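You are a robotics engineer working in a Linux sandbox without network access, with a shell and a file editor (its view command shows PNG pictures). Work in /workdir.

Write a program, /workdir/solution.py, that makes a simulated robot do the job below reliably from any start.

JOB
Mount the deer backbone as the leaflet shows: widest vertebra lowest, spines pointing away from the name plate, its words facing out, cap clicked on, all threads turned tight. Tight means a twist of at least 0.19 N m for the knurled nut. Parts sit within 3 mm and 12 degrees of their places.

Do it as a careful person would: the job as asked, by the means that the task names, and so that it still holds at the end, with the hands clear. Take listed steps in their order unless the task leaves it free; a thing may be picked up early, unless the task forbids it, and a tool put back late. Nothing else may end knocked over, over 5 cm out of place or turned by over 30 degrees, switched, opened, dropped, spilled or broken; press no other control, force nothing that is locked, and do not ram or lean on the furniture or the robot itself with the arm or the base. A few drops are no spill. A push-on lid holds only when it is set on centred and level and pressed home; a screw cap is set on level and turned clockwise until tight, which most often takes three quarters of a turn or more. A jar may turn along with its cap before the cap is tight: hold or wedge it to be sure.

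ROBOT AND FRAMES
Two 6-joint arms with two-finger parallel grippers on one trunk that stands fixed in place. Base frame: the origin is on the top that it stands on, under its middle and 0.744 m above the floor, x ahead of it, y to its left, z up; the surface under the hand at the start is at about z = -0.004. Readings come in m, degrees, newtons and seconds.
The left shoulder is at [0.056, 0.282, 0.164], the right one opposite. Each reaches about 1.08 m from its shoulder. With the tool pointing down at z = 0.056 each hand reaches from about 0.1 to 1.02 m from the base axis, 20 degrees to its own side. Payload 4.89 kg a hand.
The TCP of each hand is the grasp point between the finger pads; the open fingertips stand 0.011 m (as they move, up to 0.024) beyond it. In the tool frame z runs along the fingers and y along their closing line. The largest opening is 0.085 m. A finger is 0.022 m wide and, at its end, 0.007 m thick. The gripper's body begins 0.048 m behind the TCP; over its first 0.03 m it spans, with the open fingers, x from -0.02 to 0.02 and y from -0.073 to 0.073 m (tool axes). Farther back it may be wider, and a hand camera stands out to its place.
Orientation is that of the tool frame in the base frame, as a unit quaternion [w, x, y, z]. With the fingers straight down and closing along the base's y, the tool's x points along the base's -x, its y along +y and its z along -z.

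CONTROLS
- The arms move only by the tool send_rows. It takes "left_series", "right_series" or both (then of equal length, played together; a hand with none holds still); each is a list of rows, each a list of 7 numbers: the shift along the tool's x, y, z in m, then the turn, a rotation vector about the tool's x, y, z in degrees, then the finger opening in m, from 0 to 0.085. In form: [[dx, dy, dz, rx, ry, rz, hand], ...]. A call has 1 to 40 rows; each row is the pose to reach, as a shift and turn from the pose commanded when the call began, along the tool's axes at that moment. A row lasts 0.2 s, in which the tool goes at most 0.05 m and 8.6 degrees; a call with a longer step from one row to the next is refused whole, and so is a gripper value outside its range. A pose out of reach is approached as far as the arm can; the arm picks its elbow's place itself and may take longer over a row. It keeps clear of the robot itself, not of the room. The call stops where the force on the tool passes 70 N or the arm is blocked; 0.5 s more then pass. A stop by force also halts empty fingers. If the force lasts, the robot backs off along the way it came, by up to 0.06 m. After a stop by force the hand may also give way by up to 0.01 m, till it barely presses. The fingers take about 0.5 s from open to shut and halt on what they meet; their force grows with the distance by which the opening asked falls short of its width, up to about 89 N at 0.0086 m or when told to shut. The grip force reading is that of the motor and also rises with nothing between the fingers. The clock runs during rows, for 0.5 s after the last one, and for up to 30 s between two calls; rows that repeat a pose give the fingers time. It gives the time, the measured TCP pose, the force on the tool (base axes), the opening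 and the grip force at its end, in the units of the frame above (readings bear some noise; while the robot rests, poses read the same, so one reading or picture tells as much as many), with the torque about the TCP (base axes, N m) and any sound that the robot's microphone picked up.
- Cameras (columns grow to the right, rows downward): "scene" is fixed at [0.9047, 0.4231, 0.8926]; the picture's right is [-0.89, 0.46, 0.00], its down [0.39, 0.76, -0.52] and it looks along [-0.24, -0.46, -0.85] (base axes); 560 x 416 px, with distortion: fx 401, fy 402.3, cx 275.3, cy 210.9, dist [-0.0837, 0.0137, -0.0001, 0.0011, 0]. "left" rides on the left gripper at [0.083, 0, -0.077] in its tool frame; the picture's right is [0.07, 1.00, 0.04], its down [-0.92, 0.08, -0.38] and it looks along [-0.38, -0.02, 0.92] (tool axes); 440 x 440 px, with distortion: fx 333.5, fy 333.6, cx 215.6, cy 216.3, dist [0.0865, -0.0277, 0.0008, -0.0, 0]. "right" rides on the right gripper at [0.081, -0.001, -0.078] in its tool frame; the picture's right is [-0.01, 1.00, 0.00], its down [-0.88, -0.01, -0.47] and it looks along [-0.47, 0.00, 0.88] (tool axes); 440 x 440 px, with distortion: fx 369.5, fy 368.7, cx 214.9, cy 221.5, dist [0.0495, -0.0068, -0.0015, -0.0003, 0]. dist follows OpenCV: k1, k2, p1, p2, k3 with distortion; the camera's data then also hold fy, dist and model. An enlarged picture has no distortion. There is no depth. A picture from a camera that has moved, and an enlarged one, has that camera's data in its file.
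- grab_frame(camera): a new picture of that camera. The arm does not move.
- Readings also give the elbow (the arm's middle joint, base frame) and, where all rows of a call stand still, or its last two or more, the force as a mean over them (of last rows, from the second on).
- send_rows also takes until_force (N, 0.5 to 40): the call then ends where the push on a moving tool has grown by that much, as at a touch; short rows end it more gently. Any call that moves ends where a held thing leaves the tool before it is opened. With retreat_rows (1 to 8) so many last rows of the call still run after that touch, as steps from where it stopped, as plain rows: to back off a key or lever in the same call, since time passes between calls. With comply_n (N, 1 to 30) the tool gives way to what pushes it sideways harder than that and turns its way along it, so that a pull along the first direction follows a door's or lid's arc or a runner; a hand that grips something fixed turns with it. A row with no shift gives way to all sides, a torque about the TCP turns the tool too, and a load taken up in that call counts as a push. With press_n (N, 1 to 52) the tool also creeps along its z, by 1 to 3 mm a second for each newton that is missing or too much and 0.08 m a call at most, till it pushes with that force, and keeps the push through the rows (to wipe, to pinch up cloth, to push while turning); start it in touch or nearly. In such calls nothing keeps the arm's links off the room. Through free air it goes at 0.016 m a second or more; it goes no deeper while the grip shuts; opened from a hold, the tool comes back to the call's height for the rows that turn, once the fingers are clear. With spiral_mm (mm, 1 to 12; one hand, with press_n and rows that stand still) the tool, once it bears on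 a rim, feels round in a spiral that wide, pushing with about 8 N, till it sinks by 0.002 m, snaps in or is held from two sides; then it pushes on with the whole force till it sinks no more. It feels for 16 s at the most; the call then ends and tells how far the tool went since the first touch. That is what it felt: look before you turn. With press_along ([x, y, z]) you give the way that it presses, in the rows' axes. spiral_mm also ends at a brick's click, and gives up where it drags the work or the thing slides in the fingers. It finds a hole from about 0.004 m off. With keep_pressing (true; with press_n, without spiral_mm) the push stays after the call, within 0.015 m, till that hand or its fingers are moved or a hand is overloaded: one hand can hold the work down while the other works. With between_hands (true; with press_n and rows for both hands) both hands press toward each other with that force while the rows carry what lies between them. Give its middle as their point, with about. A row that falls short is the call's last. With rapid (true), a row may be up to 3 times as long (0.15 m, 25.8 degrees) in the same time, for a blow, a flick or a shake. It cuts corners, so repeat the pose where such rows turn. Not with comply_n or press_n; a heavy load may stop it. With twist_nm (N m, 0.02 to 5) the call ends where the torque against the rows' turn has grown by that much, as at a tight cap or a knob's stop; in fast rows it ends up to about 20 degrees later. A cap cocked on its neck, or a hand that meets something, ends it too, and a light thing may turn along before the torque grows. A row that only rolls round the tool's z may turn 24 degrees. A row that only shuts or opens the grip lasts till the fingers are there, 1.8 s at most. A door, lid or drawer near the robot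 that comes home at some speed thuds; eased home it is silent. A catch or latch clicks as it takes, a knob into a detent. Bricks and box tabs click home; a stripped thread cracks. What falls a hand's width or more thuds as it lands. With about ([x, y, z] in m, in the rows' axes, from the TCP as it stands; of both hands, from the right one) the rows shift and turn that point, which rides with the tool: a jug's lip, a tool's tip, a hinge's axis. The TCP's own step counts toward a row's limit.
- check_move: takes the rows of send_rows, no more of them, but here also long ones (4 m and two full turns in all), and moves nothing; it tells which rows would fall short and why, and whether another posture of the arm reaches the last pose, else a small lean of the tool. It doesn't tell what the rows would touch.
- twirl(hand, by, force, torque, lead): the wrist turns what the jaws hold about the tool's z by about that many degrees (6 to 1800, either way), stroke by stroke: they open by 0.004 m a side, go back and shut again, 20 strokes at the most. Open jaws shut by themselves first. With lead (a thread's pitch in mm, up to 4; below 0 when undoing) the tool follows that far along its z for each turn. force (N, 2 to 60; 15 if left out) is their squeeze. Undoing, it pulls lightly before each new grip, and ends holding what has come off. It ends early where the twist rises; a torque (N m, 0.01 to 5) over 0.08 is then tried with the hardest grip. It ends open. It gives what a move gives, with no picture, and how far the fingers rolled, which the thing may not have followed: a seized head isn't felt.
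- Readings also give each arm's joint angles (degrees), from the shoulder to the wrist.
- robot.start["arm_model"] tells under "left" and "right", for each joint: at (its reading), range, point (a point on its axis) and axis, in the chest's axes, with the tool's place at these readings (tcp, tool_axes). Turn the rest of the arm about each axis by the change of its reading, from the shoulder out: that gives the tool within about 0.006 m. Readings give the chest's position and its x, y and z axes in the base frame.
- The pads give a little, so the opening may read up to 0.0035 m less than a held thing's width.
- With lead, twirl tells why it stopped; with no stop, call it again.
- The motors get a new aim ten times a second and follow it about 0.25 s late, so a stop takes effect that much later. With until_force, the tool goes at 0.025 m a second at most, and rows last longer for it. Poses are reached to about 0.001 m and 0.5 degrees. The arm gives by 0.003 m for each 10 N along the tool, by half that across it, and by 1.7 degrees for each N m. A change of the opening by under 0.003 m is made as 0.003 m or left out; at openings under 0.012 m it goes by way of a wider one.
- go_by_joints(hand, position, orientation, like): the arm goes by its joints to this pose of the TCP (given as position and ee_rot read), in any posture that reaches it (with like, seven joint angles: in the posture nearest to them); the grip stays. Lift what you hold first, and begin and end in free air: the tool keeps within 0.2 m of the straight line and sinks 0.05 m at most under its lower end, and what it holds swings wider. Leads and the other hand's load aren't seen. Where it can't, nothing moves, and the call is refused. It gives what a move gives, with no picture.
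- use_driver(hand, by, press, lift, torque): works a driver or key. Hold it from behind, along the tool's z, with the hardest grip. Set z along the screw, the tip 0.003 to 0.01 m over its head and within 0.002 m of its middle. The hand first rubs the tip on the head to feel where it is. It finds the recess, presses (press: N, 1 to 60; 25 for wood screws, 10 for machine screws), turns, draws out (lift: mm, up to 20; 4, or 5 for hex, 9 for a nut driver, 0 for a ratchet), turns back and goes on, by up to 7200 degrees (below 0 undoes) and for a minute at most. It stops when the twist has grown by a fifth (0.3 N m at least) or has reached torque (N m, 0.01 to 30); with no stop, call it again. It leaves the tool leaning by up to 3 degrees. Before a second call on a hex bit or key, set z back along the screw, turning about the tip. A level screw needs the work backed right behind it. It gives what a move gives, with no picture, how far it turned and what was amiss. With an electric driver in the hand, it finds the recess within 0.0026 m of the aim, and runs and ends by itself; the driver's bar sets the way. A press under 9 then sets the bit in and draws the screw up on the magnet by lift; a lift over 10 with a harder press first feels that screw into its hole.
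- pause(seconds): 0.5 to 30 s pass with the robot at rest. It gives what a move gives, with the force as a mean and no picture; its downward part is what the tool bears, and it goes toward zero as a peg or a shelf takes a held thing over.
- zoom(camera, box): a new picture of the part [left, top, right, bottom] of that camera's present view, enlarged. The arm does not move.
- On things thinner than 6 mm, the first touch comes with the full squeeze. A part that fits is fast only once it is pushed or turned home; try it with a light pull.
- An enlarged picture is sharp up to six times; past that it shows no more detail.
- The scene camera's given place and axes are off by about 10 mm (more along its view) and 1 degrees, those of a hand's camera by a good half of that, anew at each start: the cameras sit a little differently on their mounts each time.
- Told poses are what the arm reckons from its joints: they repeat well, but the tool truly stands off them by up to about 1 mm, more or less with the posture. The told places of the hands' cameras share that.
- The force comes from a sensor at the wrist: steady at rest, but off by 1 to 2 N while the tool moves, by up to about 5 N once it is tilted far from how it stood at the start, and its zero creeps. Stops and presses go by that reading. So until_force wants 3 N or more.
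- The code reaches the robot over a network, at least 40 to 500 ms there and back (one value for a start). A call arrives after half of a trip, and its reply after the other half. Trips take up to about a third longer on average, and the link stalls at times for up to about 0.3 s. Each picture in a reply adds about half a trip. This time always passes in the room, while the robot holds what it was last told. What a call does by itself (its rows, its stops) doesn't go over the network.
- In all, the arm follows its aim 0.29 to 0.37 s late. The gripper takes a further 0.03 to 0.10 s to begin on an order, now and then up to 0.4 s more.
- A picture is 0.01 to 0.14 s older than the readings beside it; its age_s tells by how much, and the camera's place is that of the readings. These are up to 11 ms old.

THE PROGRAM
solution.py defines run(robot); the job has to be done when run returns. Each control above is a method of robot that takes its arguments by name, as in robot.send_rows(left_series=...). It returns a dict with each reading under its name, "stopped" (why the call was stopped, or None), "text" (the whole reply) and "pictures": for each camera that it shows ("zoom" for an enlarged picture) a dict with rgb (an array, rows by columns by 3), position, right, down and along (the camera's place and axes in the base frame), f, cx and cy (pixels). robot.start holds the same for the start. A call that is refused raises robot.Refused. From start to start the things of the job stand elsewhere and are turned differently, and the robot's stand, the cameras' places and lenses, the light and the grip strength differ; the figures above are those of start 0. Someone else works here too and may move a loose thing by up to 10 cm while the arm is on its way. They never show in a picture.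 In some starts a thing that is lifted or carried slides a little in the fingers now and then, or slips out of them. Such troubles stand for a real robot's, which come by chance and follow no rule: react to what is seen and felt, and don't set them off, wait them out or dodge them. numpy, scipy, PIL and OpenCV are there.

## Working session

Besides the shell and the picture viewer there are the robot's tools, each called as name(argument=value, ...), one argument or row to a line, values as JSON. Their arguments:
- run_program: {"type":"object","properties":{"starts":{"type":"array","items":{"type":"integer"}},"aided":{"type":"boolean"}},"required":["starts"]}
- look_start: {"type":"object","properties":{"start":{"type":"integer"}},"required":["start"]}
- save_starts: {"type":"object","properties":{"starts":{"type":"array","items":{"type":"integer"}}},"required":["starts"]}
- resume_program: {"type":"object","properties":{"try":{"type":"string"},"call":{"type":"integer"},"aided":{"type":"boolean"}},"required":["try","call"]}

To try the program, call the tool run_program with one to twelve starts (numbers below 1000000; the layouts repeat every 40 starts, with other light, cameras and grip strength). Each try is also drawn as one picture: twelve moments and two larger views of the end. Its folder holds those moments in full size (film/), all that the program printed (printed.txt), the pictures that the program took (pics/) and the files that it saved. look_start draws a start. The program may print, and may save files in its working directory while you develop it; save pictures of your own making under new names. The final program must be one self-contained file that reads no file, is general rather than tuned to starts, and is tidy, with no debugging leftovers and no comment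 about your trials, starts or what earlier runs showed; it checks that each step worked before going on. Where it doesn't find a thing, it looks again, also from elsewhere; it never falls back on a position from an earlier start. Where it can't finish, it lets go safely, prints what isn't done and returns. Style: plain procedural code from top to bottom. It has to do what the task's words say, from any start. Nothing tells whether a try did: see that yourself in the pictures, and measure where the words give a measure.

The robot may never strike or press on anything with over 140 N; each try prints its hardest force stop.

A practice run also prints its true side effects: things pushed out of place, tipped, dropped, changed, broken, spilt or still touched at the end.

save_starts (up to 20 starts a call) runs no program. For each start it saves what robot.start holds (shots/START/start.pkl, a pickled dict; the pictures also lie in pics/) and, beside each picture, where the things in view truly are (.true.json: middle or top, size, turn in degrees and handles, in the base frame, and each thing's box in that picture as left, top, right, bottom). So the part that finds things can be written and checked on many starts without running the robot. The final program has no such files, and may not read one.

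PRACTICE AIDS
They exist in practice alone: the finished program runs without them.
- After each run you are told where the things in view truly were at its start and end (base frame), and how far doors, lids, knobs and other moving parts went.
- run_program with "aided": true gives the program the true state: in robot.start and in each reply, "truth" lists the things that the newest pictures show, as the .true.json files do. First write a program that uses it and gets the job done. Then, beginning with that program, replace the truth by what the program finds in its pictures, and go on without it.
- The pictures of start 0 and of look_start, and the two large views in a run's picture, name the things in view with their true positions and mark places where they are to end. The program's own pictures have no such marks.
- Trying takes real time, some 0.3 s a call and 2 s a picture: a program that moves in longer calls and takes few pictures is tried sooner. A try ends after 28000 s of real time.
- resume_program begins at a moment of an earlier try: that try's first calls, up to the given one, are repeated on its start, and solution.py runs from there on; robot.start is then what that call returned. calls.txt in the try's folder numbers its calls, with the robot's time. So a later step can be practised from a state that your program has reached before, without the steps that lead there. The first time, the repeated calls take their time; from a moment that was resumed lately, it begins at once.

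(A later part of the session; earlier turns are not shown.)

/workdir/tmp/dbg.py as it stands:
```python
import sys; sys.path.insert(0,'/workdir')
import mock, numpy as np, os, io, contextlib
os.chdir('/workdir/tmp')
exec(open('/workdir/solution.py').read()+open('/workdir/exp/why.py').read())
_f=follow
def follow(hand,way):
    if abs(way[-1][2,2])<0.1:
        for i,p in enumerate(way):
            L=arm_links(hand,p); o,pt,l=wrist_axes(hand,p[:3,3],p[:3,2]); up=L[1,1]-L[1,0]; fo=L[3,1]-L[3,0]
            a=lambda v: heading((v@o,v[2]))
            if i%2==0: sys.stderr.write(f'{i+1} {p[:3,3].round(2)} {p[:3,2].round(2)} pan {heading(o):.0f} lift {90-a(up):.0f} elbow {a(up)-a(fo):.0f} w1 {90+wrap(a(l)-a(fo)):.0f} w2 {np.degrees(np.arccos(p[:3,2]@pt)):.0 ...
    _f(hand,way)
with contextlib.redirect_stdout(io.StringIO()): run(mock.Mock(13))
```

```bash
cd /workdir && cat src/g_survey.py src/h_plan.py
```

```text
# ---------------------------------------------------------------- getting to know the place

STACK = [name for number in range(1, 7) for name in (f'vertebra {number}', f'cork disc {number}')][:-1] + ['nut']
PARTS = STACK + ['cap', 'name plate']


def wake_up(robot):
    start = robot.start
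    state.clear()
    state.update(robot=robot, read={key: value for key, value in start.items() if key.startswith(HANDS)},
                 board_z=0.005, scale=1.0, load=dict.fromkeys(HANDS), lens={}, mount={}, correction={}, stand_z={}, heard='')
    state['shoulder'] = {hand: np.add(start['chest position'], start['arm_model'][hand]['point'][0]) for hand in HANDS}
    state['aim'] = {hand: tool(hand) for hand in HANDS}
    state['gap'] = dict.fromkeys(HANDS, WIDE_OPEN)
    for hand in HANDS:
        state['lens'][hand] = start['pictures'].get(hand) or call('grab_frame', camera=hand)['pictures'][hand]
        state['mount'][hand] = inverse(tool(hand)) @ told_camera(state['lens'][hand])
        state['correction'][hand] = np.eye(4)
    things.clear()
    for name in PARTS + ['stand', 'holder', 'board', 'leaflet']:
        add_thing(name)


def add_thing(name):
    word = name.split()[0]
    things[name] = {'name': name, 'kind': {'vertebra': 'bone', 'cork': 'disc', 'name': 'plate'}.get(word, word),
                    'rank': len(things) // 2, 'pose': None, 'mounted': False, 'failed': [], 'movable': ['leaflet']}
    return things[name]


def lose(thing, near=None):
    """Forget where a thing is, but for where to look first."""
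    if near is not None or thing['pose'] is not None:
        thing['last'] = np.r_[(centre(thing) if near is None else near)[:2], state['board_z']]
    for other in things.values():
        if other is thing or other['mounted'] and thing['kind'] == 'stand':
            other['pose'] = None


def note(found):
    """Give the places of what was recognised to the things that fit, unless something else is known to be there."""
    news = False
    for _, model, pose in found:
        kind, point = model['kind'], centre(model, pose)
        there = {other['kind'] for other in placed('leaflet') if not other['mounted']
                 and cloud_distance(cloud_of(other, other['pose'])[:, [0, 1, 3, 3]], balls([point * [1, 1, 0]], 0)) < 0.009}
        fitting = [thing for thing in things.values() if thing['kind'] == kind and not thing['mounted']
                   and (thing['rank'] == model['rank'] if kind == 'bone' else thing['pose'] is None)]
        if fitting and there <= {'stand', 'pedestal', {'plate': 'holder', 'holder': 'plate'}.get(kind)}:
            put(fitting[0], pose)
            news = True
            if kind == 'disc' and 'pedestal' not in there:
                add_thing(f'pedestal {len(things)}')['pose'] = upright(pose[:3, 3])
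    return news


def put(thing, pose):
    """Note a thing's pose. The stand takes along what is on it; a round thing that leans is rolled till its x is level."""
    if thing['kind'] == 'stand':
        for part, place in riders(pose):
            part['pose'] = place
    elif thing['kind'] in ROUND and 1 < lean(pose[:3, 2]) < 179:
        level = unit(cross(EZ, pose[:3, 2]))
        pose = frame(np.column_stack([level, cross(pose[:3, 2], level), pose[:3, 2]]), pose[:3, 3])
    thing['pose'] = pose


def riders(stand_pose):
    """The mounted parts, with their poses."""
    return [(part, stand_pose @ seat(part)) for part in things.values() if part['mounted']]


def seat(part):
    """Where a part belongs, in the stand's frame."""
    if part['kind'] == 'plate':
        return shift(0, SLOT_Y * state['scale'], SLOT_FLOOR * state['scale'])
    if part['kind'] == 'cap':
        return shift(z=(ROD_TOP - CAP_LOOSE) * state['scale'])
    return shift(z=COLLAR_TOP * state['scale'] + sum(size(things[name])[2] for name in STACK[:STACK.index(part['name'])]))


def rod_tip():
    return carry(things['stand']['pose'], [0, 0, ROD_TOP * state['scale']])


def overview():
    """Find the board and the leaflet from high above, with the upper arms drawn back."""
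    views = []
    for swerve in (15, -15, 45):
        for hand in HANDS:
            swing = SIDE[hand] * heading(wrist_axes(hand, tool(hand)[:3, 3], -EZ)[0])
            place = waiting_pose(hand, swing, 0.4)[:3, 3] + 0.07 * EX
            slide(hand, hand_down(place, SIDE[hand] * (90 - swerve)))
            views.append(take(hand))
        things['board']['pose'] = find_board(views)
        if things['board']['pose'] is not None:
            things['leaflet']['pose'] = find_leaflet(views)
        if things['leaflet']['pose'] is not None:
            return views
    raise Trouble('the board and the leaflet were not both found')


def explained(view, pixel, wanted):
    """Whether a known thing lies at this pixel, other than one that may hold a wanted thing."""
    holders = [{'plate': 'holder', 'disc': 'pedestal'}.get(thing['kind']) for thing in wanted]
    for thing in placed():
        distances = np.linalg.norm(project(view, cloud_of(thing, thing['pose'])[:, :3]) - pixel, axis=1)
        if thing['kind'] not in holders and distances.min() < KINDS[thing['kind']][2] * pixels_per_metre(view, centre(thing)):
            return True
    return False


def scan(view, point, wanted):
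    """Enlarge what strikes the eye in this view near the point, and note what it turns out to be."""
    stand, kinds, radius = things['stand'], ['bone', 'disc', 'nut', 'cap', 'plate', 'holder'], 0.075
    pixels = [pixel for pixel in spots(view) if np.linalg.norm(on_level(view, pixel, point[2]) - point) < 0.3]
    if stand['pose'] is None:
        kinds, radius = ['stand'], 0.11
        pixels.sort(key=lambda pixel: -matches(stand, resting_poses(stand, view, pixel), view, 0.03, 2 * MM)[0][0])
    fruitless = 0
    for pixel in pixels:
        if fruitless < 6 and any(thing['pose'] is None for thing in wanted) and not explained(view, pixel, wanted):
            spot = on_level(view, pixel, state['board_z'] + 0.015)
            close = take(view['hand'], spot, radius)
            fruitless += not note(recognise(kinds, close, project(close, spot), 0.035))


def lookouts(wanted):
    """Where to look for these things: point, distance, slants and azimuths of the camera."""
    board, anywhere = things['board']['pose'], range(0, 360, 20)
    thirds = sorted((carry(board, [x, 0, 0]) for x in (0, -0.28, 0.28)), key=lambda point: -point[1])
    lasts = [thing['last'] for thing in wanted if 'last' in thing]
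    for point in lasts + (thirds[1:2] if things['stand']['pose'] is None else []) + thirds:
        yield point, 0.48, (0, 15, 30), anywhere
    for side in (-90, 90):
        if things['name plate']['pose'] is None and things['holder']['pose'] is not None:
            azimuth = heading(things['holder']['pose'][:3, 0]) + side
            yield centre(things['holder']), 0.38, (28, 20), [azimuth + swerve for swerve in (-30, -15, 0, 15, 30)]
    for azimuth, point in itertools.product((180, 60, 300), lasts + thirds):
        yield point, 0.42, (25, 15), range(azimuth - 40, azimuth + 41, 20)


def search(*names):
    """Look for these things, from ever new places, till all are found. Gives the views."""
    wanted, views = [things[name] for name in names], []
    for point, distance, slants, azimuths in lookouts(wanted):
        if all(thing['pose'] is not None for thing in wanted):
            break
        for hand in sorted(HANDS, key=lambda hand: hand not in state['stand_z']):
            state['gap'][hand] = WIDE_OPEN
            view = look(hand, point, None, distance, slants, azimuths)
            if view:
                views.append(view)
                scan(view, point, wanted)
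                break
    missing = [thing['name'] for thing in wanted if thing['pose'] is None]
    if missing:
        raise Trouble('not found: ' + ', '.join(missing))
    return views


def calibrate(hand):
    """Look at the stand from all round. That tells where the hand's camera truly sits and, the first time, the scale."""
    stand, first = things['stand'], not state['stand_z']
    tip, foot, before = rod_tip(), stand['pose'][:3, 3] + 0.02 * EZ, (state['correction'][hand], state['scale'])

    def adjust(views, reach):
        pose, support = fit(stand, stand['pose'], views, (0.01, 0.01, 0.01, 0, 0, 2), reach, riders(stand['pose']), [hand], 0.02 * first)
        put(stand, pose)
        return np.median(support)

    state['gap'][hand] = WIDE_OPEN
    wide, close, support = [], [], 0.0
    for roll, tilts in ((-125, (0, -18, 18)), (-35, (-20, 20, 0)), (55, (0, 18, -18)), (145, (20, -20, 0))):
        azimuth = heading(rolled_pose(hand, tip + 0.05 * EZ, -EZ, roll)[:3, 0])
        if travel(hand, [viewpoint(hand, tip, 0.16, 21 - 0.6 * tilt, azimuth + swerve, tilt)
                         for tilt in tilts for swerve in (0, -20, 20, -40, 40)], 0.015):
            wide += [take(hand), take(hand, foot, 0.09)]
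            close.append(take(hand, tip - 0.015 * EZ, 0.03))
    if len(close) >= 3:
        adjust(wide, 0.02)
        adjust(wide, 0.004)
        for azimuth in (60, 180, 300):
            close += filter(None, [look(hand, foot, 0.1, 0.3, (35, 25), range(azimuth - 45, azimuth + 46, 15))])
        adjust(wide + close, 0.006)
        support = adjust(wide + close, 0.0)
    if support < SEEN:
        state['correction'][hand], state['scale'] = before
        lose(stand)
        raise Trouble('the stand could not be measured')
    state['stand_z'][hand] = stand['pose'][2, 3]
    if first:
        state['board_z'] = things['board']['pose'][2, 3] = stand['pose'][2, 3]


def survey():
    """Find everything."""
    views = overview()
    for hand in HANDS * 2:
        try:
            views += search('stand')
            calibrate(hand)
            break
        except Trouble as trouble:
            print('Trying again:', trouble)
    else:
        raise Trouble('the stand could not be measured')
    things['board']['pose'] = refit_board(views, 0.02)
    views = [view for view in views + search(*PARTS) if view['hand'] == hand]
    things['board']['pose'] = refit_board(views, 0.01)
    pose = find_leaflet(views, things['leaflet']['pose'])
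    things['leaflet']['pose'] = things['leaflet']['home'] = things['leaflet']['pose'] if pose is None else pose


def refit_board(views, reach):
    board = things['board']
    pose, support = fit(board, board['pose'], [green_patch(view) for view in views], (reach, reach, 0, 0, 0, 100 * reach), reach)
    return pose if support.max() > SEEN else board['pose']


# ---------------------------------------------------------------- choosing a hand and a grasp

def grasps(part):
    """The ways to hold a part, cheapest first. Each gives the tool's pose in the part's frame.

    A grasp is 'final' if the part can be mounted in it; the others only serve to set it down in a better place.
    """
    kind, (width, depth, height) = part['kind'], size(part)
    all_round = range(0, 360, 15)
    # Where the pads touch, the width there, azimuths, tilts, final tilts, and how far the fingertips go past in mm.
    families = {
        'bone': [(shift(*middle(part)), depth, (0, 180), (0, 25, -25, 45, -45), (0,), (height / 2 / MM - 3, 6)),
                 (shift(z=height - 2.5 * MM), 0.027 * state['scale'], (60, 90, 120, 240, 270, 300),
                  (0, 20, -20, 40, -40), (), (4, 1))],
        'disc': [(shift(z=height / 2), width, all_round, (0, 20, -20), (0,), (6, 3.5, 1.2))],
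        'nut': [(shift(z=0.63 * height), width, all_round, (0, 18, -18, 36, -36, 50, -50), (0,), (5.5, 3.5, 2))],
        'cap': [(shift(z=0.45 * height), width, range(0, 360, 30), (-90, -70, -55, -110, 90, 70, 110),
                 (-90, -70, -55), (5.5, 3.5, 2)),
                (shift(z=height / 2) @ turn(EX, -90), height, (0, 180), (0,), (), (5.5, 3.5))],
        'plate': [(shift(z=0.75 * height), width, (-90, 90), (-25, -32, -18, -40, 0, 15, -10, 25, 55), (-25, -32, -18, -40, 55), (7, 2))],
    }[kind]
    options = []
    for touch, span, azimuths, tilts, finals, bites in families:
        for azimuth, tilt, bite, aside, play in itertools.product(azimuths, tilts, bites, (0, 4, -4, 7, -7), (13, 7)):
            pose = touch @ hand_down((0, 0, 0), azimuth, tilt) @ shift(aside * MM, 0, bite * MM - fingertip(span))
            cost = 0.3 * tilts.index(tilt) + 0.8 * bites.index(bite) + 0.25 * abs(aside) + (play < 10) + 2 * (not finals)
            options.append({'pose': pose, 'width': span, 'gap': span + play * MM, 'cost': cost,
                            'final': tilt in finals and (kind != 'plate' or azimuth * tilt > 0)})
    return sorted(options, key=lambda grasp: grasp['cost'])


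def floor_room(part, pose, grasp):
    """How far the fingertips stay above the board or the table while they close on the part at this pose."""
    points = cloud_of(part, pose)[:, :3]
    error = (points[:, 2] - ground(points, -MM)).min()
    tips = [line([-0.011, y, fingertip(gap)], [0.011, y, fingertip(gap)], 0.004)
            for gap in (grasp['gap'], grasp['width']) for side in (-1, 1) for y in side * (gap / 2 + np.array([0, 0.0075]))]
    tips = carry(pose @ grasp['pose'], np.vstack(tips))
    return (tips[:, 2] - ground(tips, 2 * MM)).min() - (error if abs(error) < 3.5 * MM else 0)


def above(pose, height):
    """A tool pose raised between its own fingers: upward, but not along the line on which they close."""
    return shift(*height * unit(EZ - pose[2, 1] * pose[:3, 1])) @ pose


def strain(hand, poses, gap, cloud):
    """How awkward these poses are for the arm; infinite where one is not possible. The leaflet could be moved."""
    room = min(clearance(hand, pose, gap, cloud) for pose in poses)
    roll = abs(wrist_roll(hand, poses[0]))
    if room < 1.5 * MM or roll > ROLL_LIMIT - 9:
        return np.inf
    if not any(waiting_places(OTHER[hand], poses, cloud_of(things['leaflet'], things['leaflet']['pose']), 0.045)):
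        return np.inf
    reach = np.linalg.norm(poses[0][:2, 3] - state['shoulder'][hand][:2])
    return (max(0, 5 - room / MM) / 2 + (roll / 160) ** 2 / 2 + 6 * max(0, reach - 0.65) + 0.3 * (hand not in state['stand_z'])
            + 3 * hinders(things['leaflet']['pose'], hand, poses))


def hinders(leaflet_pose, hand, poses):
    cloud = cloud_of(things['leaflet'], leaflet_pose)
    return any(-1 < clearance(hand, pose, 0.06, cloud) < 1.5 * MM for pose in poses)


def entry(part):
    """Where a part first meets the rod or the slot, in the stand's frame."""
    return shift(*state['scale'] * np.array([0, SLOT_Y, SLOT_TOP] if part['kind'] == 'plate' else [0, 0, ROD_TOP]))


def way_down(part, grasp_pose):
    """How far the hand can take a part down from its entry: to its seat, or till the rod nears the palm."""
    way = entry(part)[2, 3] - seat(part)[2, 3]
    if part['name'] not in STACK:
        return way
    overhang = max(0, fingertip(size(part)[1]) - grasp_pose[2, 3] + 1.5 * MM)
    return min(way - overhang - (NUT_THREAD + MM) * (part['kind'] == 'nut'), 0.043 + grasp_pose[2, 3])


def spying(part, pose):
    """From the tool's pose at the entry, a pose from which its camera sees both the part and its goal."""
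    aside = {'plate': 0.0, 'cap': 0.0}.get(part['kind'], -0.028) * pose[:3, 0] * [1, 1, 0]
    aside -= {'bone': 0.018, 'plate': 0.005}.get(part['kind'], 0) * things['stand']['pose'][:3, 1]
    return shift(*(aside + (0.022 if part['kind'] == 'plate' else 0.014) * EZ)) @ pose


def mounting_poses(part, grasp_pose, spin):
    pose = things['stand']['pose'] @ entry(part) @ turn(EZ, spin) @ grasp_pose
    return [shift(z=-way_down(part, grasp_pose)) @ pose, spying(part, pose)]


def picking_poses(pose, grasp):
    return [pose @ grasp['pose'], above(pose @ grasp['pose'], 0.06)]


def picking_cost(hand, part, pose, grasp, cloud):
    poses = picking_poses(pose, grasp)
    if lean(-poses[0][:3, 2]) > 65 or abs(poses[0][2, 1]) > 0.4 or floor_room(part, pose, grasp) < 1.4 * MM:
        return np.inf
    failures = sum(hand == earlier and apart(tried, grasp['pose'])[1] < 20 for earlier, tried in part['failed'])
    return grasp['cost'] + 1.5 * failures + strain(hand, poses, grasp['gap'], np.vstack([cloud, cloud_of(part, pose)]))


def mounting_plan(part, pose, endings):
    """The best way to take the part from this pose straight to the stand; None if there is none."""
    cloud, best = obstacles(part['name'], *part['movable']), None
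    at_stand = obstacles(*PARTS, *part['movable'], 'stand') if part['name'] in STACK else cloud
    for (number, grasp), hand in itertools.product(enumerate(grasps(part)), HANDS):
        limit = best['cost'] if best else 30
        cost = picking_cost(hand, part, pose, grasp, cloud) if grasp['final'] and grasp['cost'] < limit else np.inf
        if cost >= limit:
            continue
        if (number, hand) not in endings:
            endings[number, hand] = min((strain(hand, mounting_poses(part, grasp['pose'], spin), grasp['gap'], at_stand), spin)
                                        for spin in range(0, 360 if part['kind'] in ROUND else 1, 20))
        ending, spin = endings[number, hand]
        if cost + ending < limit:
            best = {'cost': cost + ending, 'hand': hand, 'grasp': grasp, 'spin': spin,
                    'poses': picking_poses(pose, grasp) + mounting_poses(part, grasp['pose'], spin)}
    return best


def free_rests(part, near):
    """Poses in which the part could lie on the board, in the roomiest places near a point."""
    board, cloud = things['board'], obstacles(part['name'])
    places = carry(board['pose'], [[x, y, 0] for x in np.arange(-0.32, 0.33, 0.04) for y in (-0.08, -0.04, 0, 0.04, 0.08)])
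    room = (cdist(places[:, :2], cloud[:, :2]) - cloud[:, 3] - 0.3 * np.minimum(cloud[:, 2], 0.25)).min(1)
    order = np.argsort(0.15 * np.linalg.norm(places - near, axis=1) - np.minimum(room, 0.1))
    rest = turn(EX, RESTS[part['kind']][0][0]) @ shift(*-middle(part))
    rest, chosen = shift(z=-cloud_of(part, rest)[:, 2].min()) @ rest, []
    for place in places[order][room[order] > max(size(part)) / 2 + 0.012]:
        if len(chosen) < 4 and all(np.linalg.norm(place - other) > 0.1 for other in chosen):
            chosen.append(place)
    return [[upright(place, yaw) @ rest for yaw in range(0, 360, 30)] for place in chosen]


def moving_plan(part, endings):
    """A way to set the part down where it can be taken better; None if there is none."""
    cloud = obstacles(part['name'], *part['movable'])
    picks = ((picking_cost(hand, part, part['pose'], grasp, cloud), hand, grasp) for grasp in grasps(part) for hand in HANDS)
    picks = sorted(itertools.islice((pick for pick in picks if pick[0] < 30), 40), key=lambda pick: pick[0])
    for rests in free_rests(part, centre(part)) if picks else []:
        best = None
        for rest in rests:
            onward = mounting_plan(part, rest, endings)
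            for cost, hand, grasp in picks if onward else []:
                limit = best['cost'] if best else 60
                cost += 4 + onward['cost']
                cost += picking_cost(hand, part, rest, grasp, cloud) - grasp['cost'] if cost < limit else 0
                if cost < limit:
                    best = {'cost': cost, 'hand': hand, 'grasp': grasp, 'rest': rest,
                            'poses': picking_poses(part['pose'], grasp) + picking_poses(rest, grasp)}
        if best:
            return best
    return None


def make_plan(part):
    """The best way to deal with the part; None if there is none."""
    endings = {}
    plans = [mounting_plan(part, part['pose'], endings)]
    if not plans[0] or plans[0]['cost'] > 12:
        plans.append(moving_plan(part, endings))
    return min(filter(None, plans), key=lambda plan: plan['cost'], default=None)
```

```bash
cd /workdir && cat src/i_leaflet.py src/j_work.py
```

```text
# ---------------------------------------------------------------- the leaflet, which may stand in an arm's way

def leaflet_path(goal):
    start = things['leaflet']['pose']
    swing, count = wrap(heading(goal[:3, 0]) - heading(start[:3, 0])), 2 + int(apart(start, goal)[0] / 0.025)
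    return [upright(start[:3, 3] * (1 - s) + goal[:3, 3] * s, heading(start[:3, 0]) + swing * s) for s in np.linspace(0, 1, count)]


def leaflet_room(pose, cloud):
    """How far the leaflet, with the foot plate behind it, keeps from the board and from everything else."""
    corners = rectangle(0.42, 0.193, 0, 0.0965)
    foot = carry(pose, np.vstack([line(a, b, 0.02) for a, b in zip(corners, np.roll(corners, 1, 0))]))
    rim = carry(pose, line([-0.21, 0.15, 0.263], [0.21, 0.15, 0.263], 0.02))
    return min(beyond_board(foot).min(), cloud_distance(balls(np.vstack([foot, rim]), 0.0), cloud))


def leaflet_grip(path):
    """A hand and a grasp on the top edge that can take the leaflet along the path; None if there are none."""
    rest = obstacles('leaflet')
    scenes = [np.vstack([rest, cloud_of(things['leaflet'], pose)]) for pose in path]
    holds = sorted(itertools.product((0, 0.06, -0.06, 0.12, -0.12, 0.18, -0.18), (0, 20, 40, -20)),
                   key=lambda hold: abs(hold[0]) + abs(hold[1]) / 400)
    for room, (x, tilt), hand, azimuth in itertools.product((0.012, 0.004), holds, HANDS, (0, 180)):
        grasp = shift(x, 0.15, 0.263) @ turn(EX, -30) @ hand_down((0, 0, 0), azimuth, tilt) @ shift(z=0.004)
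        poses = [pose @ grasp for pose in path] + [pose @ grasp @ shift(z=-0.05) for pose in (path[0], path[-1])]
        if all(clearance(hand, pose, 0.04, scene) > room for pose, scene in zip(poses, scenes + [scenes[0], scenes[-1]])):
            if any(waiting_places(OTHER[hand], poses, np.vstack(scenes), 0.04)):
                return hand, grasp, poses, np.vstack(scenes)
    return None


def measure_leaflet():
    """Look at the leaflet's two lower corners."""
    leaflet, views = things['leaflet'], []
    for x in (-0.15, 0.15):
        point, front = carry(leaflet['pose'], [x, 0.03, 0.05]), heading(-leaflet['pose'][:3, 1])
        for hand in sorted(HANDS, key=lambda hand: hand not in state['stand_z']):
            state['gap'][hand] = WIDE_OPEN
            view = look(hand, point, None, 0.55, (15, 30, 42), front + np.arange(-80, 81, 20))
            if view:
                views.append(view)
                break
    pose = find_leaflet(views, leaflet['pose']) if views else None
    if pose is None:
        raise Trouble('the leaflet is not where it was')
    leaflet['pose'] = pose


def move_leaflet(goal):
    """Slide the leaflet to the goal by its top edge."""
    leaflet = things['leaflet']
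    path = leaflet_path(goal)
    grip = leaflet_grip(path)
    if grip is None:
        raise Trouble('no hand can take the leaflet')
    hand, grasp, poses, sweep = grip
    state['gap'][hand] = 0.04
    if not go(hand, path[0] @ grasp @ shift(z=-0.05), poses, sweep):
        raise Trouble('there is no free way to the leaflet')
    try:
        if slide(hand, path[0] @ grasp, 0.005, until_force=4)['stopped']:
            raise Trouble('the fingers met something on their way to the leaflet')
        set_gap(hand, 0.0)
        way = [state['aim'][hand]] + [shift(z=3 * MM) @ pose @ grasp for pose in path] + [path[-1] @ grasp]
        play(hand, [pose for a, b in itertools.pairwise(way) for pose in between(hand, a, b, 0.013)])
        pose = tool(hand) @ inverse(grasp)
        leaflet['pose'] = upright([*pose[:2, 3], goal[2, 3]], heading(pose[:3, 0]))
    finally:
        set_gap(hand, 0.04)
        slide(hand, state['aim'][hand] @ shift(z=-0.05), 0.02)
        measure_leaflet()


def leaflet_refuge(plan):
    """A place behind the board where the leaflet is out of this plan's way and hinders the rest least; else None."""
    leaflet, board, cloud = things['leaflet'], things['board']['pose'], obstacles('leaflet')
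    later = [mounting_plan(part, part['pose'], {}) for part in placed() if part['name'] in PARTS and not part['mounted']]
    yaw = heading(leaflet['home'][:3, 0])
    yaws = yaw, yaw + wrap(2 * (heading(board[:3, 0]) - yaw)) / 2
    least, options = min(0.01, leaflet_room(leaflet['pose'], cloud) - 2 * MM), []
    for x, y, yaw in itertools.product(np.arange(-0.2, 0.29, 0.04), (-0.06, -0.04, -0.02, 0, 0.02), yaws):
        pose = upright(carry(upright(leaflet['home'][:3, 3], yaws[1]), [x, y, 0]), yaw)
        if (leaflet_room(pose, cloud) > 0.012 and not hinders(pose, plan['hand'], plan['poses'])
                and all(leaflet_room(step, cloud) > least for step in leaflet_path(pose))):
            nearby = [pose @ shift(*offset) for offset in ring(0.015, 0, 4)]
            hindrance = [np.mean([hinders(near, each['hand'], each['poses']) for near in nearby]) for each in [plan] + later if each]
            if hindrance[0] < 0.3:
                options.append((3 * hindrance[0] + sum(hindrance) + apart(pose, leaflet['pose'])[0], pose))
    for _, pose in sorted(options, key=lambda option: option[0])[:8]:
        if leaflet_grip(leaflet_path(pose)):
            return pose
    return None


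# ---------------------------------------------------------------- picking up and setting down

SQUEEZE = 5 * MM


def is_holding(hand):
    return opening(hand) > state['gap'][hand] + 1.5 * MM


def view_radius(part):
    return max(size(part)) / 2 + 0.02


def look_closely(hand, part, azimuth):
    """Find the part anew from above, and the board's edge if it lies near."""
    point, radius = centre(part), view_radius(part) + 0.005
    state['gap'][hand] = WIDE_OPEN
    if part['kind'] == 'plate' and lean(part['pose'][:3, 2]) < 45:
        front = heading(-part['pose'][:3, 1]) + np.arange(-45, 46, 15)
        view = look(hand, point, radius, 0.25, (30, 22), front) or look(hand, point, radius, 0.42, (30, 22), front)
    else:
        view = (look(hand, point, radius, 0.23, (0,), (azimuth,)) or look(hand, point, radius, 0.23)
                or look(hand, point, radius, 0.42))
    if view is None:
        raise Trouble(f"the hand cannot get over the {part['name']}")
    if beyond_board(point) > -0.02:
        things['board']['pose'] = refit_board([take(hand)], 0.004)
    lose(part)
    note(recognise([part['kind']], view, project(view, point), 0.025))
    if part['pose'] is None:
        raise Trouble(f"the {part['name']} is not where it was")
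    return view


def measure_hold(hand, part, guess):
    """The part's pose in the tool's frame, from a picture of it between the fingers; None if it isn't seen there."""
    radius = max(size(part)[0 if part['kind'] == 'plate' else 1:]) / 2 + 0.013
    view = take(hand, centre(part, tool(hand) @ guess), radius)
    view['told'] = inverse(view['tool']) @ view['told']
    pose, support = fit(part, guess, [view], (3 * MM, 1 * MM, 2 * MM, 6, 8, 6), 0.007)
    pose, support = fit(part, pose, [view], (3 * MM, 1 * MM, 2 * MM, 6, 8, 6))
    if support[0] < 0.35:
        return None
    if part['name'] in STACK and np.degrees(np.linalg.norm(pose[:3, 2] - guess[:3, 2])) < 2:
        level = shift(*(centre(part, pose) - centre(part, guess))) @ guess
        pose, support = fit(part, level, [view], (2 * MM, 1 * MM, 1 * MM, 0, 0, 6))
    return pose


def pick_up(hand, part, grasp, top_view):
    """Take the part and lift it. Gives its pose in the tool's frame."""
    state['gap'][hand] = grasp['gap']
    travel_to(hand, above(part['pose'] @ grasp['pose'], 0.06))
    pose, support = settle(part, part['pose'], [top_view, take(hand, centre(part), view_radius(part))], 0.004)
    if support[1] < 0.4:
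        lose(part)
        raise Trouble(f"the {part['name']} is not where it was")
    part['pose'], goal = pose, pose @ grasp['pose']
    if clearance(hand, goal, grasp['gap'], obstacles(part['name'])) < 0.3 * MM or floor_room(part, pose, grasp) < 0.3 * MM:
        raise Trouble(f"there is no room for the fingers round the {part['name']}")
    pinpoint(hand, above(goal, 0.035))
    slide(hand, above(goal, 5 * MM), 0.004, until_force=4)['stopped'] or slide(hand, goal, 0.0015, until_force=4)
    if apart(tool(hand), goal)[0] > 3 * MM:
        raise Trouble(f"the fingers met something on their way to the {part['name']}")
    expected = inverse(tool(hand)) @ pose
    held = measure_hold(hand, part, expected)
    if held is None or np.linalg.norm(centre(part, held) - centre(part, expected)) > 4 * MM:
        raise Trouble(f"the {part['name']} has moved")
    set_gap(hand, grasp['width'] - SQUEEZE)
    if not is_holding(hand) or opening(hand) > grasp['width'] + 3 * MM:
        raise Trouble(f"the fingers did not close on the {part['name']} properly")
    held = shift(y=-centre(part, held)[1] + centre(part, inverse(grasp['pose']))[1]) @ held
    points = cloud_of(part, held)[:, :3]
    state['load'][hand] = np.array([points.min(0), points.max(0)])
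    lose(part)
    if slide(hand, above(goal, 0.06), 0.015)['stopped'] or not is_holding(hand):
        raise Trouble(f"the {part['name']} did not come along")
    return held


def let_go(hand, gap, rise):
    set_gap(hand, gap)
    state['load'][hand] = None
    slide(hand, above(state['aim'][hand], rise), 0.02)


def lower(hand, goal):
    """Go down to the goal and a little past it, or till the load touches."""
    if not slide(hand, shift(z=5 * MM) @ goal, 0.004, until_force=4)['stopped']:
        slide(hand, shift(z=-12 * MM) @ goal, 0.6 * MM, until_force=3)


def set_down(hand, part, grasp, held, rest):
    travel_to(hand, shift(z=0.04) @ rest @ inverse(held))
    seen = measure_hold(hand, part, held)
    lower(hand, rest @ inverse(held if seen is None else seen))
    put(part, rest)
    let_go(hand, grasp['gap'], 0.06)


def set_aside(hand, part, grasp):
    """Put down a part that could not be mounted: in a free place if one can be reached, else right below the hand."""
    cloud = obstacles()
    goals = [shift(z=0.05) @ rest @ grasp['pose'] for place in free_rests(part, tool(hand)[:3, 3]) for rest in place
             if strain(hand, picking_poses(rest, grasp), grasp['gap'], cloud) < 3]
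    try:
        travel(hand, sorted(goals, key=lambda goal: effort(hand, goal)))
    finally:
        lose(part, tool(hand)[:3, 3])
        lower(hand, shift(z=state['board_z'] + 0.025 - tool(hand)[2, 3]) @ state['aim'][hand])
        let_go(hand, grasp['gap'], 0.06)


# ---------------------------------------------------------------- mounting

def measure_stand(hand, point, radius, others=()):
    """Fit the stand to pictures of its slate and of the place that matters now, which has the last word."""
    stand, others = things['stand'], riders(things['stand']['pose']) + list(others)
    pose = upright([*stand['pose'][:2, 3], state['stand_z'][hand]], heading(stand['pose'][:3, 0]))
    views = [take(hand, point, radius), take(hand, pose[:3, 3] + 0.02 * EZ, 0.1)]
    pose, support = fit(stand, pose, views, (5 * MM, 5 * MM, 0.4 * MM, 0, 0, 4), 0.01, others)
    if support.max() < 0.4:
        lose(stand)
        raise Trouble('the stand is not where it was')
    pose, support = fit(stand, pose, views[:1], (1 * MM, 1 * MM, 0.3 * MM, 0, 0, 0.3), 0.0, others)
    put(stand, pose)


def measure_nut(hand, others=()):
    """Place the stand by the nut on its rod. Gives how far the nut is above its seat."""
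    nut, stand, below = things['nut'], things['stand'], (things[STACK[-2]], things[STACK[-2]]['pose'])
    view = take(hand, rod_tip() - 0.012 * EZ, 0.032)
    pose, support = fit(nut, nut['pose'], [view], (2 * MM, 2 * MM, 2 * MM, 0, 0, 0), 0.008, [(stand, stand['pose']), below, *others])
    if support[0] < 0.3:
        lose(stand)
        raise Trouble('the stand is not where it was')
    offset = pose[:3, 3] - nut['pose'][:3, 3]
    put(stand, shift(*offset[:2]) @ stand['pose'])
    return offset[2]


def line_up(hand, part, held, spin):
    """Measure the part in the hand and its goal. Gives the tool's pose at the entry, and the part's in the tool."""
    travel_to(hand, spying(part, things['stand']['pose'] @ entry(part) @ turn(EZ, spin) @ inverse(held)))
    held, rise = measure_hold(hand, part, held), 0.0
    if held is None:
        raise Trouble(f"the {part['name']} does not sit right between the fingers")
    in_hand = [(part, tool(hand) @ held)]
    if part['kind'] == 'cap':
        rise = measure_nut(hand, in_hand)
    elif part['kind'] == 'plate':
        measure_stand(hand, (things['stand']['pose'] @ entry(part))[:3, 3], 0.05, in_hand)
    else:
        measure_stand(hand, rod_tip() - 0.015 * EZ, 0.025, in_hand)
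    return shift(z=rise) @ things['stand']['pose'] @ entry(part) @ turn(EZ, spin) @ inverse(held), held


def thread(hand, part, grasp, held, goal):
    """Take the part down from its entry and open the fingers. Tells whether it is off the hand."""
    way = way_down(part, inverse(held))
    slide(hand, shift(z=0.012) @ goal, 0.015)
    pinpoint(hand, shift(z=2.5 * MM) @ goal, 0.3 * MM)
    if not slide(hand, shift(z=-6 * MM) @ goal, 0.8 * MM, until_force=3.5)['stopped']:
        slide(hand, shift(z=-way - 2 * MM * (part['name'] not in STACK)) @ goal, min(3 * MM, way / 9), until_force=5)
    if not is_holding(hand):
        return True
    seen = held if part['kind'] == 'cap' else measure_hold(hand, part, held)
    if seen is None or apart(held, seen)[1] > 12:
        return False
    height = (tool(hand) @ seen)[2, 3]
    if (goal @ held)[2, 3] - height < min(0.6 * way, 0.02):
        return False
    set_gap(hand, grasp['gap'])
    if height > (things['stand']['pose'] @ seat(part))[2, 3] + 0.015:
        hanging = measure_hold(hand, part, seen)
        if hanging is not None and apart(hanging, seen)[0] < 3 * MM:
            set_gap(hand, grasp['width'] - SQUEEZE)
            return not is_holding(hand)
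    return True


def insert(hand, part, grasp, held, spin):
    """Put the part on the rod or into the slot, feeling for the opening if it doesn't go in at once."""
    for x, y in ((0, 0), (0, 0), (0, 1), (0, -1), (1, 0), (-1, 0)):
        goal, held = line_up(hand, part, held, spin)
        goal = shift(*things['stand']['pose'][:3, :2] @ [x, y] * (0.9 if part['kind'] == 'plate' else 1.5) * MM) @ goal
        try:
            if thread(hand, part, grasp, held, goal):
                state['load'][hand], state['gap'][hand] = None, grasp['gap']
                return
        finally:
            slide(hand, shift(z=goal[2, 3] + 0.02 - tool(hand)[2, 3]) @ state['aim'][hand], 0.004 if is_holding(hand) else 0.02)
    raise Trouble(f"the {part['name']} would not go on")


def is_seated(hand, part):
    """Whether the part is seen in its place: from where the hand is or else from some side."""
    stand = things['stand']
    pose = stand['pose'] @ seat(part) @ shift(z=NUT_THREAD * (part['kind'] == 'nut'))
    others = [(stand, stand['pose'])] + [rider for rider in riders(stand['pose']) if rider[0] is not part]
    point, radius, front = centre(part, pose), view_radius(part), heading(-pose[:3, 1])
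    sides = (look(hand, point, radius, 0.25, (50, 35), front + side + np.arange(-45, 46, 15)) for side in (0, 120, 240))
    for view in filter(None, itertools.chain([take(hand, point, radius)], sides)):
        found, support = fit(part, pose, [view], (0.7 * MM, 0.7 * MM, 3 * MM, 1, 1, 4), 0.004, others)
        if support[0] > 0.42 and apart(found, pose)[0] < 3 * MM:
            return True
    return False


def try_mounting(part):
    """One try at a part. It may only get as far as a better place on the board."""
    if things['stand']['pose'] is None:
        search('stand')
    if part['pose'] is None:
        search(part['name'])
    plan = make_plan(part)
    hand = plan['hand'] if plan else min(state['stand_z'], key=lambda hand: -SIDE[hand] * centre(part)[1])
    if plan and hinders(things['leaflet']['pose'], hand, plan['poses']):
        refuge = leaflet_refuge(plan)
        return part['movable'].clear() if refuge is None else move_leaflet(refuge)
    if hand not in state['stand_z']:
        calibrate(hand)
    view = look_closely(hand, part, heading(plan['poses'][0][:3, 0]) if plan else 0)
    plan = make_plan(part)
    if plan is None:
        raise Trouble(f"no hand can take the {part['name']} where it lies")
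    if plan['hand'] != hand or hinders(things['leaflet']['pose'], hand, plan['poses']):
        return
    grasp = plan['grasp']
    try:
        held = pick_up(hand, part, grasp, view)
        if 'rest' in plan:
            return set_down(hand, part, grasp, held, plan['rest'])
        insert(hand, part, grasp, held, plan['spin'])
    except Trouble:
        part['failed'].append((hand, grasp['pose']))
        if state['load'][hand] is not None and is_holding(hand):
            set_aside(hand, part, grasp)
        else:
            if state['load'][hand] is not None:
                lose(part, tool(hand)[:3, 3])
            let_go(hand, grasp['gap'], 0.06)
        raise
    if not is_seated(hand, part):
        lose(part, rod_tip())
        raise Trouble(f"the {part['name']} is not seen in its place")
    part['mounted'], part['pose'] = True, things['stand']['pose'] @ seat(part)


def persist(step, done, tries=7):
    """Repeat a step till it has worked."""
    trouble = 'it did not work out'
    for _ in range(tries):
        try:
            if not done():
                step()
        except Trouble as error:
            trouble = str(error)
            print('Trying again:', trouble)
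    if not done():
        raise Trouble(trouble)


# ---------------------------------------------------------------- tightening the nut and clicking the cap on

def over_rod(hand, z, roll):
    return rolled_pose(hand, np.r_[rod_tip()[:2], z], -EZ, roll)


def hover_over_rod(gap, height, roll):
    """Bring the nearest hand that can work there over the rod, and measure the stand. Gives that hand."""
    if things['stand']['pose'] is None:
        search('stand')
    for hand in sorted(state['stand_z'], key=lambda hand: np.linalg.norm(tool(hand)[:3, 3] - rod_tip())):
        state['gap'][hand] = WIDE_OPEN
        if not hinders(things['leaflet']['pose'], hand, [over_rod(hand, rod_tip()[2], 0)]) and travel(
                hand, [over_rod(hand, rod_tip()[2] + height, roll)]):
            measure_stand(hand, rod_tip() - 0.015 * EZ, 0.025)
            state['gap'][hand] = gap
            return hand
    raise Trouble('no hand can get over the rod')


def twist(hand):
    return state['read'][hand + '_ft_torque'][2]


def has_clicked():
    return 'click' in state['heard'] or 'snap' in state['heard']


def bear_down(hand, newtons, free_force, way):
    """Press down till the hand pushes so hard, has sunk this way or hears a click."""
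    floor, clicked = tool(hand)[2, 3] - way, has_clicked()
    for _ in range(60):
        missing = newtons - (force(hand)[2] - free_force)
        if missing < 1 or tool(hand)[2, 3] < floor or has_clicked() != clicked:
            break
        aim = shift(z=-np.clip(GIVE * missing, 0.8 * MM, 2 * MM)) @ state['aim'][hand]
        if slide(hand, aim)['stopped']:
            break
        state['aim'][hand] = aim


def tighten_nut():
    """Spin the nut down stroke by stroke, then bear on it, so that the stand stays put, and turn it tight."""
    nut, end = things['nut'], ROLL_LIMIT - 7
    width = size(nut)[0]
    hand = hover_over_rod(width + 9 * MM, 0.045, -end)
    z = things['stand']['pose'][2, 3] + seat(nut)[2, 3] + 4 * MM + fingertip(width)
    try:
        pinpoint(hand, over_rod(hand, z + 0.025, -end))
        if slide(hand, over_rod(hand, z, -end), 0.004, until_force=4)['stopped']:
            raise Trouble('the fingers met something on their way to the nut')
        for _ in range(16):
            pinpoint(hand, over_rod(hand, z, -end))
            set_gap(hand, width - 4 * MM)
            if not is_holding(hand):
                raise Trouble('the nut is not between the fingers')
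            seated = roll_by(hand, 2 * end, twist_nm=0.1)['stopped']
            set_gap(hand, width + 9 * MM)
            roll_by(hand, -end - wrist_roll(hand, tool(hand)))
            if seated:
                break
        free_force, free_twist = force(hand)[2], twist(hand)
        set_gap(hand, width - 8 * MM)
        level = state['aim'][hand][2, 3]
        bear_down(hand, 18, free_force, 3 * MM)
        twists = [0.0]
        while len(twists) < 50 and min(twists[-2:]) < TIGHT:
            roll_by(hand, 6 if twists[-1] < TIGHT else 2)
            twists.append(abs(twist(hand) - free_twist))
        roll_by(hand, -1)
        slide(hand, shift(z=level - state['aim'][hand][2, 3]) @ state['aim'][hand], 0.003)
    finally:
        let_go(hand, width + 0.02, 0.045)
    nut['tight'] = min(twists[-2:]) >= TIGHT and abs(measure_nut(hand)) < 2.5 * MM
    lose(things['stand'])


def click_cap():
    """Press the cap home with the tip of a shut finger."""
    cap = things['cap']
    hand = hover_over_rod(0.0, 0.06, 0)
    measure_nut(hand, [(cap, cap['pose'])])
    top = cap['pose'][2, 3] + size(cap)[2] + fingertip(0)
    set_gap(hand, 0.0)
    try:
        pinpoint(hand, over_rod(hand, top + 8 * MM, 0) @ shift(y=3.5 * MM))
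        free_force = force(hand)[2]
        slide(hand, shift(z=-0.02) @ state['aim'][hand], 1.5 * MM, until_force=4)
        bear_down(hand, 58, free_force, 0.012)
        bear_down(hand, 15, free_force, 2 * MM)
    finally:
        slide(hand, shift(z=0.06) @ state['aim'][hand], 0.008)
    set_gap(hand, WIDE_OPEN)
    cap['clicked'] = has_clicked() and is_seated(hand, cap)


# ---------------------------------------------------------------- the job

def run(robot):
    wake_up(robot)
    try:
        survey()
        for part in map(things.get, PARTS):
            persist(lambda: try_mounting(part), lambda: part['mounted'])
            if part['kind'] == 'nut':
                persist(tighten_nut, lambda: part.get('tight'), 3)
                state['heard'] = ''
            if part['kind'] == 'cap':
                persist(click_cap, lambda: part.get('clicked'), 2)
    except Trouble as trouble:
        print('Giving up:', trouble)
    try:
        if 'home' in things['leaflet']:
            measure_leaflet()
            if apart(things['leaflet']['pose'], things['leaflet']['home'])[0] > 0.02:
                move_leaflet(things['leaflet']['home'])
    except Trouble as trouble:
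        print('The leaflet is not back in its place:', trouble)
    print('Not mounted:', [name for name in PARTS if not things[name]['mounted']])
```

```bash
cd /workdir && cat exp/dbg.py && cat exp/e17.py && cat lv.py && cat ed.py && cat tmp/cal.py
```

```text
# ---------------------------------------------------------------- development log
import pickle, time, traceback
np.set_printoptions(precision=2, suppress=True, linewidth=200)
DBG = {'views': [], 'lines': [], 't': 0.0, 'truth': None, 'depth': 0, 'stack': [], 'calls': 0, 'fits': []}


def say(*a):
    DBG['lines'].append(f"{DBG['t']:7.1f} c{DBG['calls']:<4d}" + '  ' * DBG['depth'] + ' '.join(map(str, a)))
    with open('log.txt', 'a') as f:
        f.write(DBG['lines'][-1] + '\n')


def brief(x):
    if isinstance(x, np.ndarray) and x.shape == (4, 4):
        return f'<{x[0,3]*1000:.1f} {x[1,3]*1000:.1f} {x[2,3]*1000:.1f} y{heading(x[:3,0]):.1f} l{lean(x[:3,2]):.1f}>'
    if isinstance(x, dict):
        if 'rgb' in x: return f"view{x.get('n')}"
        if 'kind' in x: return x.get('name') or f"{x['kind']}{x['rank']}"
        return '{' + ' '.join(f'{k}={brief(v)}' for k, v in x.items() if k != 'poses') + '}'
    if isinstance(x, (list, tuple)): return '[' + ' '.join(brief(v) for v in x[:4]) + (' ..]' if len(x) > 4 else ']')
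    if isinstance(x, (float, np.floating)): return f'{x:.4f}'
    if isinstance(x, np.ndarray): return str(x.round(4).tolist()) if x.size < 20 else f'array{x.shape}'
    return str(x)


_call = call
def call(name, **a):
    DBG['calls'] += 1
    r = _call(name, **a)
    if r.get('truth') and r.get('pictures'): DBG['truth'] = r['truth']
    DBG['t'] = r.get('t', DBG['t'])
    if name == 'send_rows':
        h = 'left' if 'left_series' in a else 'right'
        say('.', h[0], len(a[h + '_series']), {k: v for k, v in a.items() if 'series' not in k} or '', brief(tool(h)), f"g{state['gap'][h]*1000:.1f}/{opening(h)*1000:.1f}",
            'G', r[h + '_grip_force'], 'F', r[h + '_wrist_force'], 'Q', r[h + '_ft_torque'][2], r.get('heard') or '', (r['stopped'] or '')[:70],
            {k: v for k, v in r.items() if not k.startswith(('left_', 'right_', 'chest', 'stopped')) and 'joints allow' not in k and k not in ('t', 'text', 'pictures', 'truth', 'heard')} or '')
    return r


_take = take
def take(*a, **k):
    v = _take(*a, **k)
    v['n'] = len(DBG['views'])
    keep = {key: v[key] for key in ('hand', 'f', 'told', 'centre', 'tool', 'gap', 'n')}
    keep.update(png=cv2.imencode('.png', v['rgb'])[1], tag='/'.join(DBG['stack'][-2:]), truth=DBG['truth'], t=DBG['t'], scale=state['scale'],
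                correction=dict(state['correction']), board_z=state['board_z'], stand_z=dict(state['stand_z']),
                things={n: {**t, 'failed': list(t.get('failed', []))} for n, t in things.items()})
    DBG['views'].append(keep)
    return v


_fit = fit
def fit(thing, guess, views, doubt, reach=0.0, others=(), *a, **k):
    r = _fit(thing, guess, views, doubt, reach, others, *a, **k)
    if not {'recognise', 'find_leaflet'} & set(DBG['stack']):
        say('fit', brief(thing), [v['n'] for v in views], brief(guess), '->', brief(r[0]), r[1].round(2))
        DBG['fits'].append(dict(thing={'kind': thing['kind'], 'rank': thing['rank']}, guess=guess, pose=r[0], support=r[1], views=[v['n'] for v in views], by=DBG['stack'][-1],
                                doubt=doubt, reach=reach, others=[({'kind': t['kind'], 'rank': t['rank']}, p) for t, p in others]))
    return r


_travel_to = travel_to
def travel_to(hand, goal):
    try:
        return _travel_to(hand, goal)
    except Trouble:
        cloud = obstacles(); o = OTHER[hand]
        say('NOWAY', hand, brief(tool(hand)), 'roll %.0f' % wrist_roll(hand, tool(hand)), '->', brief(goal), 'roll %.0f' % wrist_roll(hand, goal), 'room %.4f' % clearance(hand, goal, state['gap'][hand], cloud, state['load'][hand]),
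            'other', brief(tool(o)), len(list(waiting_places(o, [goal], cloud))))
        pickle.dump((hand, goal, {k: v for k, v in state.items() if k not in ('robot', 'lens')}, things), open(f"noway{DBG['calls']}.pkl", 'wb'))
        raise


def traced(name):
    inner = globals()[name]
    def outer(*a, **k):
        say(name, *map(brief, a)); DBG['depth'] += 1; DBG['stack'].append(name); cpu = time.process_time()
        try:
            r = inner(*a, **k)
            say('=', name, brief(r), f'cpu {time.process_time() - cpu:.1f}')
            return r
        except Trouble as e:
            say('TROUBLE', e)
            raise
        finally:
            DBG['depth'] -= 1; DBG['stack'].pop()
    globals()[name] = outer


for _n in '''overview find_board find_leaflet search scan recognise calibrate survey refit_board make_plan moving_plan measure_leaflet move_leaflet leaflet_refuge look_closely
    measure_hold pick_up set_down set_aside measure_stand measure_nut line_up insert check_seat try_mounting hover_over_rod bear_down tighten_nut click_cap press_on press_plate
    thread is_seated finish'''.split():
    if _n in globals(): traced(_n)

_run = run
def run(robot):
    open('log.txt', 'w').close()
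    try:
        _run(robot)
    except Exception:
        print('\n'.join(l for l in traceback.format_exc().split('\n') if l.strip(' ~^') and 'outer' not in l and 'inner' not in l)[-700:])
    finally:
        fixed = {k: state[k] for k in ('shoulder', 'mount')}
        fixed['lens'] = {h: {k: (np.zeros_like(x) if k == 'rgb' else x) for k, x in p.items() if k in ('rgb', 'f', 'cx', 'cy', 'dist')} for h, p in state['lens'].items()}
        pickle.dump(dict({k: DBG[k] for k in ('views', 'fits')}, fixed=fixed, things=things), open('log.pkl', 'wb'))
        print('t', DBG['t'], 'calls', DBG['calls'], 'views', len(DBG['views']), 'cpu', round(time.process_time()))


def run(robot):
    global insert
    wake_up(robot)
    try:
        survey()
        real = insert
        def insert(hand, part, *a):
            part['tried'] = True
            raise Trouble('TEST picked ' + part['name'])
        for name in ('nut', 'cap'):
            try: persist(lambda: try_mounting(things[name]), lambda: things[name].get('tried'), 4)
            except Trouble as e: print('Giving up', e)
        insert = real
        part = things['name plate']
        persist(lambda: try_mounting(part), lambda: part['mounted'], 5)
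    except Trouble as trouble:
        print('Giving up:', trouble)
# usage: lv.py DIR [views...] ; shows logged views with fitted outlines.  exec-able: defines open_log, use
import sys; sys.path.insert(0,'/workdir')
exec(open('/workdir/dev.py').read())
def open_log(d):
    d=d if '/' in d else f'/workdir/runs/{d.split("_")[0]}_start{d.split("_")[1]}'
    L=pickle.load(open(d+'/log.pkl','rb')); return L
def use(L,n):
    v=L['views'][n]; state.update(scale=v['scale'],correction=dict(v['correction']),board_z=v['board_z'],stand_z=v['stand_z']); things.clear(); things.update(v['things'])
    return dev_view(L,n)
def dev_view(L,n):
    v=L['views'][n]
    if 'rgb' not in v: v['rgb']=cv2.imdecode(v['png'],-1); develop(v)
    return v
def pic(L,n,plain=False):
    v=use(L,n); F=[f for f in L['fits'] if n in f['views']]
    if F and F[-1]['by']=='calibrate': use(L,min(max(F[-1]['views'])+1,len(L['views'])-1))
    if F and F[-1]['by']=='measure_hold': v=dict(v,told=inverse(v['tool'])@v['told'])
    T=[(F[-1]['thing'],F[-1]['pose'])] if F else [(t,t['pose']) for t in L['views'][min(n+1,len(L['views'])-1)]['things'].values() if t['pose'] is not None]
    return (f"{n} {v['tag']}"+(f" {F[-1]['support'][F[-1]['views'].index(n)]:.2f}" if F else ''), v['rgb'] if plain else draw(v,T,150))
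if __name__=='__main__':
    L=open_log(sys.argv[1]); ns=[]; plain='p' in sys.argv
    for a in sys.argv[2:]:
        if a=='p': continue
        ns+=list(range(int(a.split('-')[0]),int(a.split('-')[-1])+1)) if a[0].isdigit() else [v['n'] for v in L['views'] if a in v['tag']]
    ns=[n for n in ns if n<len(L['views'])]
    cols=1 if len(ns)==1 else 2 if len(ns) in (2,4) else 3 if len(ns)<7 else 4 if len(ns)<13 else 5
    show([pic(L,n,plain) for n in ns],cols,{1:2,2:1.2,3:1,4:0.8,5:0.65}[cols])
import glob
def rep(old,new,count=1):
    hits=[f for f in sorted(glob.glob('/workdir/src/*.py')) if old in open(f).read()]
    n=sum(open(f).read().count(old) for f in hits)
    assert n==count or (count==0 and n>0),(n,old)
    for f in hits:
        s=open(f).read(); open(f,'w').write(s.replace(old,new))
def redef(name,new):
    import re
    for f in sorted(glob.glob('/workdir/src/*.py')):
        s=open(f).read(); m=re.search(r'^def '+name+r'\(.*?(?=\n\n\n|\n?\Z)',s,re.S|re.M)
        if m:
            new=new.strip('\n'); open(f,'w').write(s[:m.start()]+new+s[m.end()+(0 if new else 3):]); return
    raise KeyError(name)
exec(open('/workdir/lv.py').read().split("if __name__")[0])
for r in sys.argv[1:]:
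    L=open_log(r); F=[f for f in L['fits'] if f['by']=='calibrate'][2::3]
    st=[t for v in L['views'] for t in v['truth'] or [] if 'slate' in t['name']][0]
    for f in F:
        n=max(f['views'])+1; v=use(L,n); h=L['views'][f['views'][0]]['hand']
        print(r,h,'n',len(f['views']),'scale %.3f true %.3f'%(state['scale'],st['size'][2]/0.2513),'z %.1f true %.1f'%(f['pose'][2,3]*1000,st['foot_top_z'][0]*1000),'top err %.1f'%(1000*(f['pose'][2,3]+ROD_TOP*state['scale']-st['foot_top_z'][1])),'xy',(1000*(f['pose'][:2,3]-st['centre'][:2])).round(1),'corr',err(state['correction'][h],np.eye(4)).round(1),f['support'].round(1))
```

```bash
cd /workdir && for s in 41 45 46 48 49 50 52 54 55 59; do echo "== $s"; cat runs/017_start$s/printed.txt | cut -c1-200 | tail -15; done; ls runs/017_start41
```

```text
== 41
Giving up: not found: cap
t 397.1 calls 140 views 114 cpu 176
== 45
Trying again: TEST picked nut
Trying again: TEST picked cap
t 480.7 calls 189 views 102 cpu 154
== 46
Trying again: TEST picked nut
Trying again: TEST picked cap
t 332.7 calls 131 views 70 cpu 129
== 48
Trying again: there is no room for the fingers round the nut
Trying again: TEST picked nut
Trying again: TEST picked cap
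Trying again: the name plate is not where it was
Trying again: the name plate would not go on
t 839.7 calls 446 views 271 cpu 262
== 49
Trying again: TEST picked nut
Trying again: TEST picked cap
t 358.0 calls 123 views 69 cpu 125
== 50
Giving up: not found: cap
t 428.1 calls 179 views 144 cpu 187
== 52
Trying again: the nut did not come along
Trying again: TEST picked nut
Trying again: TEST picked cap
Trying again: the name plate did not come along
t 639.5 calls 251 views 127 cpu 141
== 54
Trying again: TEST picked nut
Trying again: TEST picked cap
t 361.0 calls 123 views 63 cpu 121
== 55
Trying again: TEST picked nut
Trying again: TEST picked cap
Trying again: the name plate is not where it was
t 456.7 calls 192 views 121 cpu 177
== 59
Trying again: TEST picked nut
Trying again: TEST picked cap
t 347.0 calls 145 views 77 cpu 126
calls.txt
film
film.png
log.pkl
log.txt
pics
printed.txt
solution.py
```

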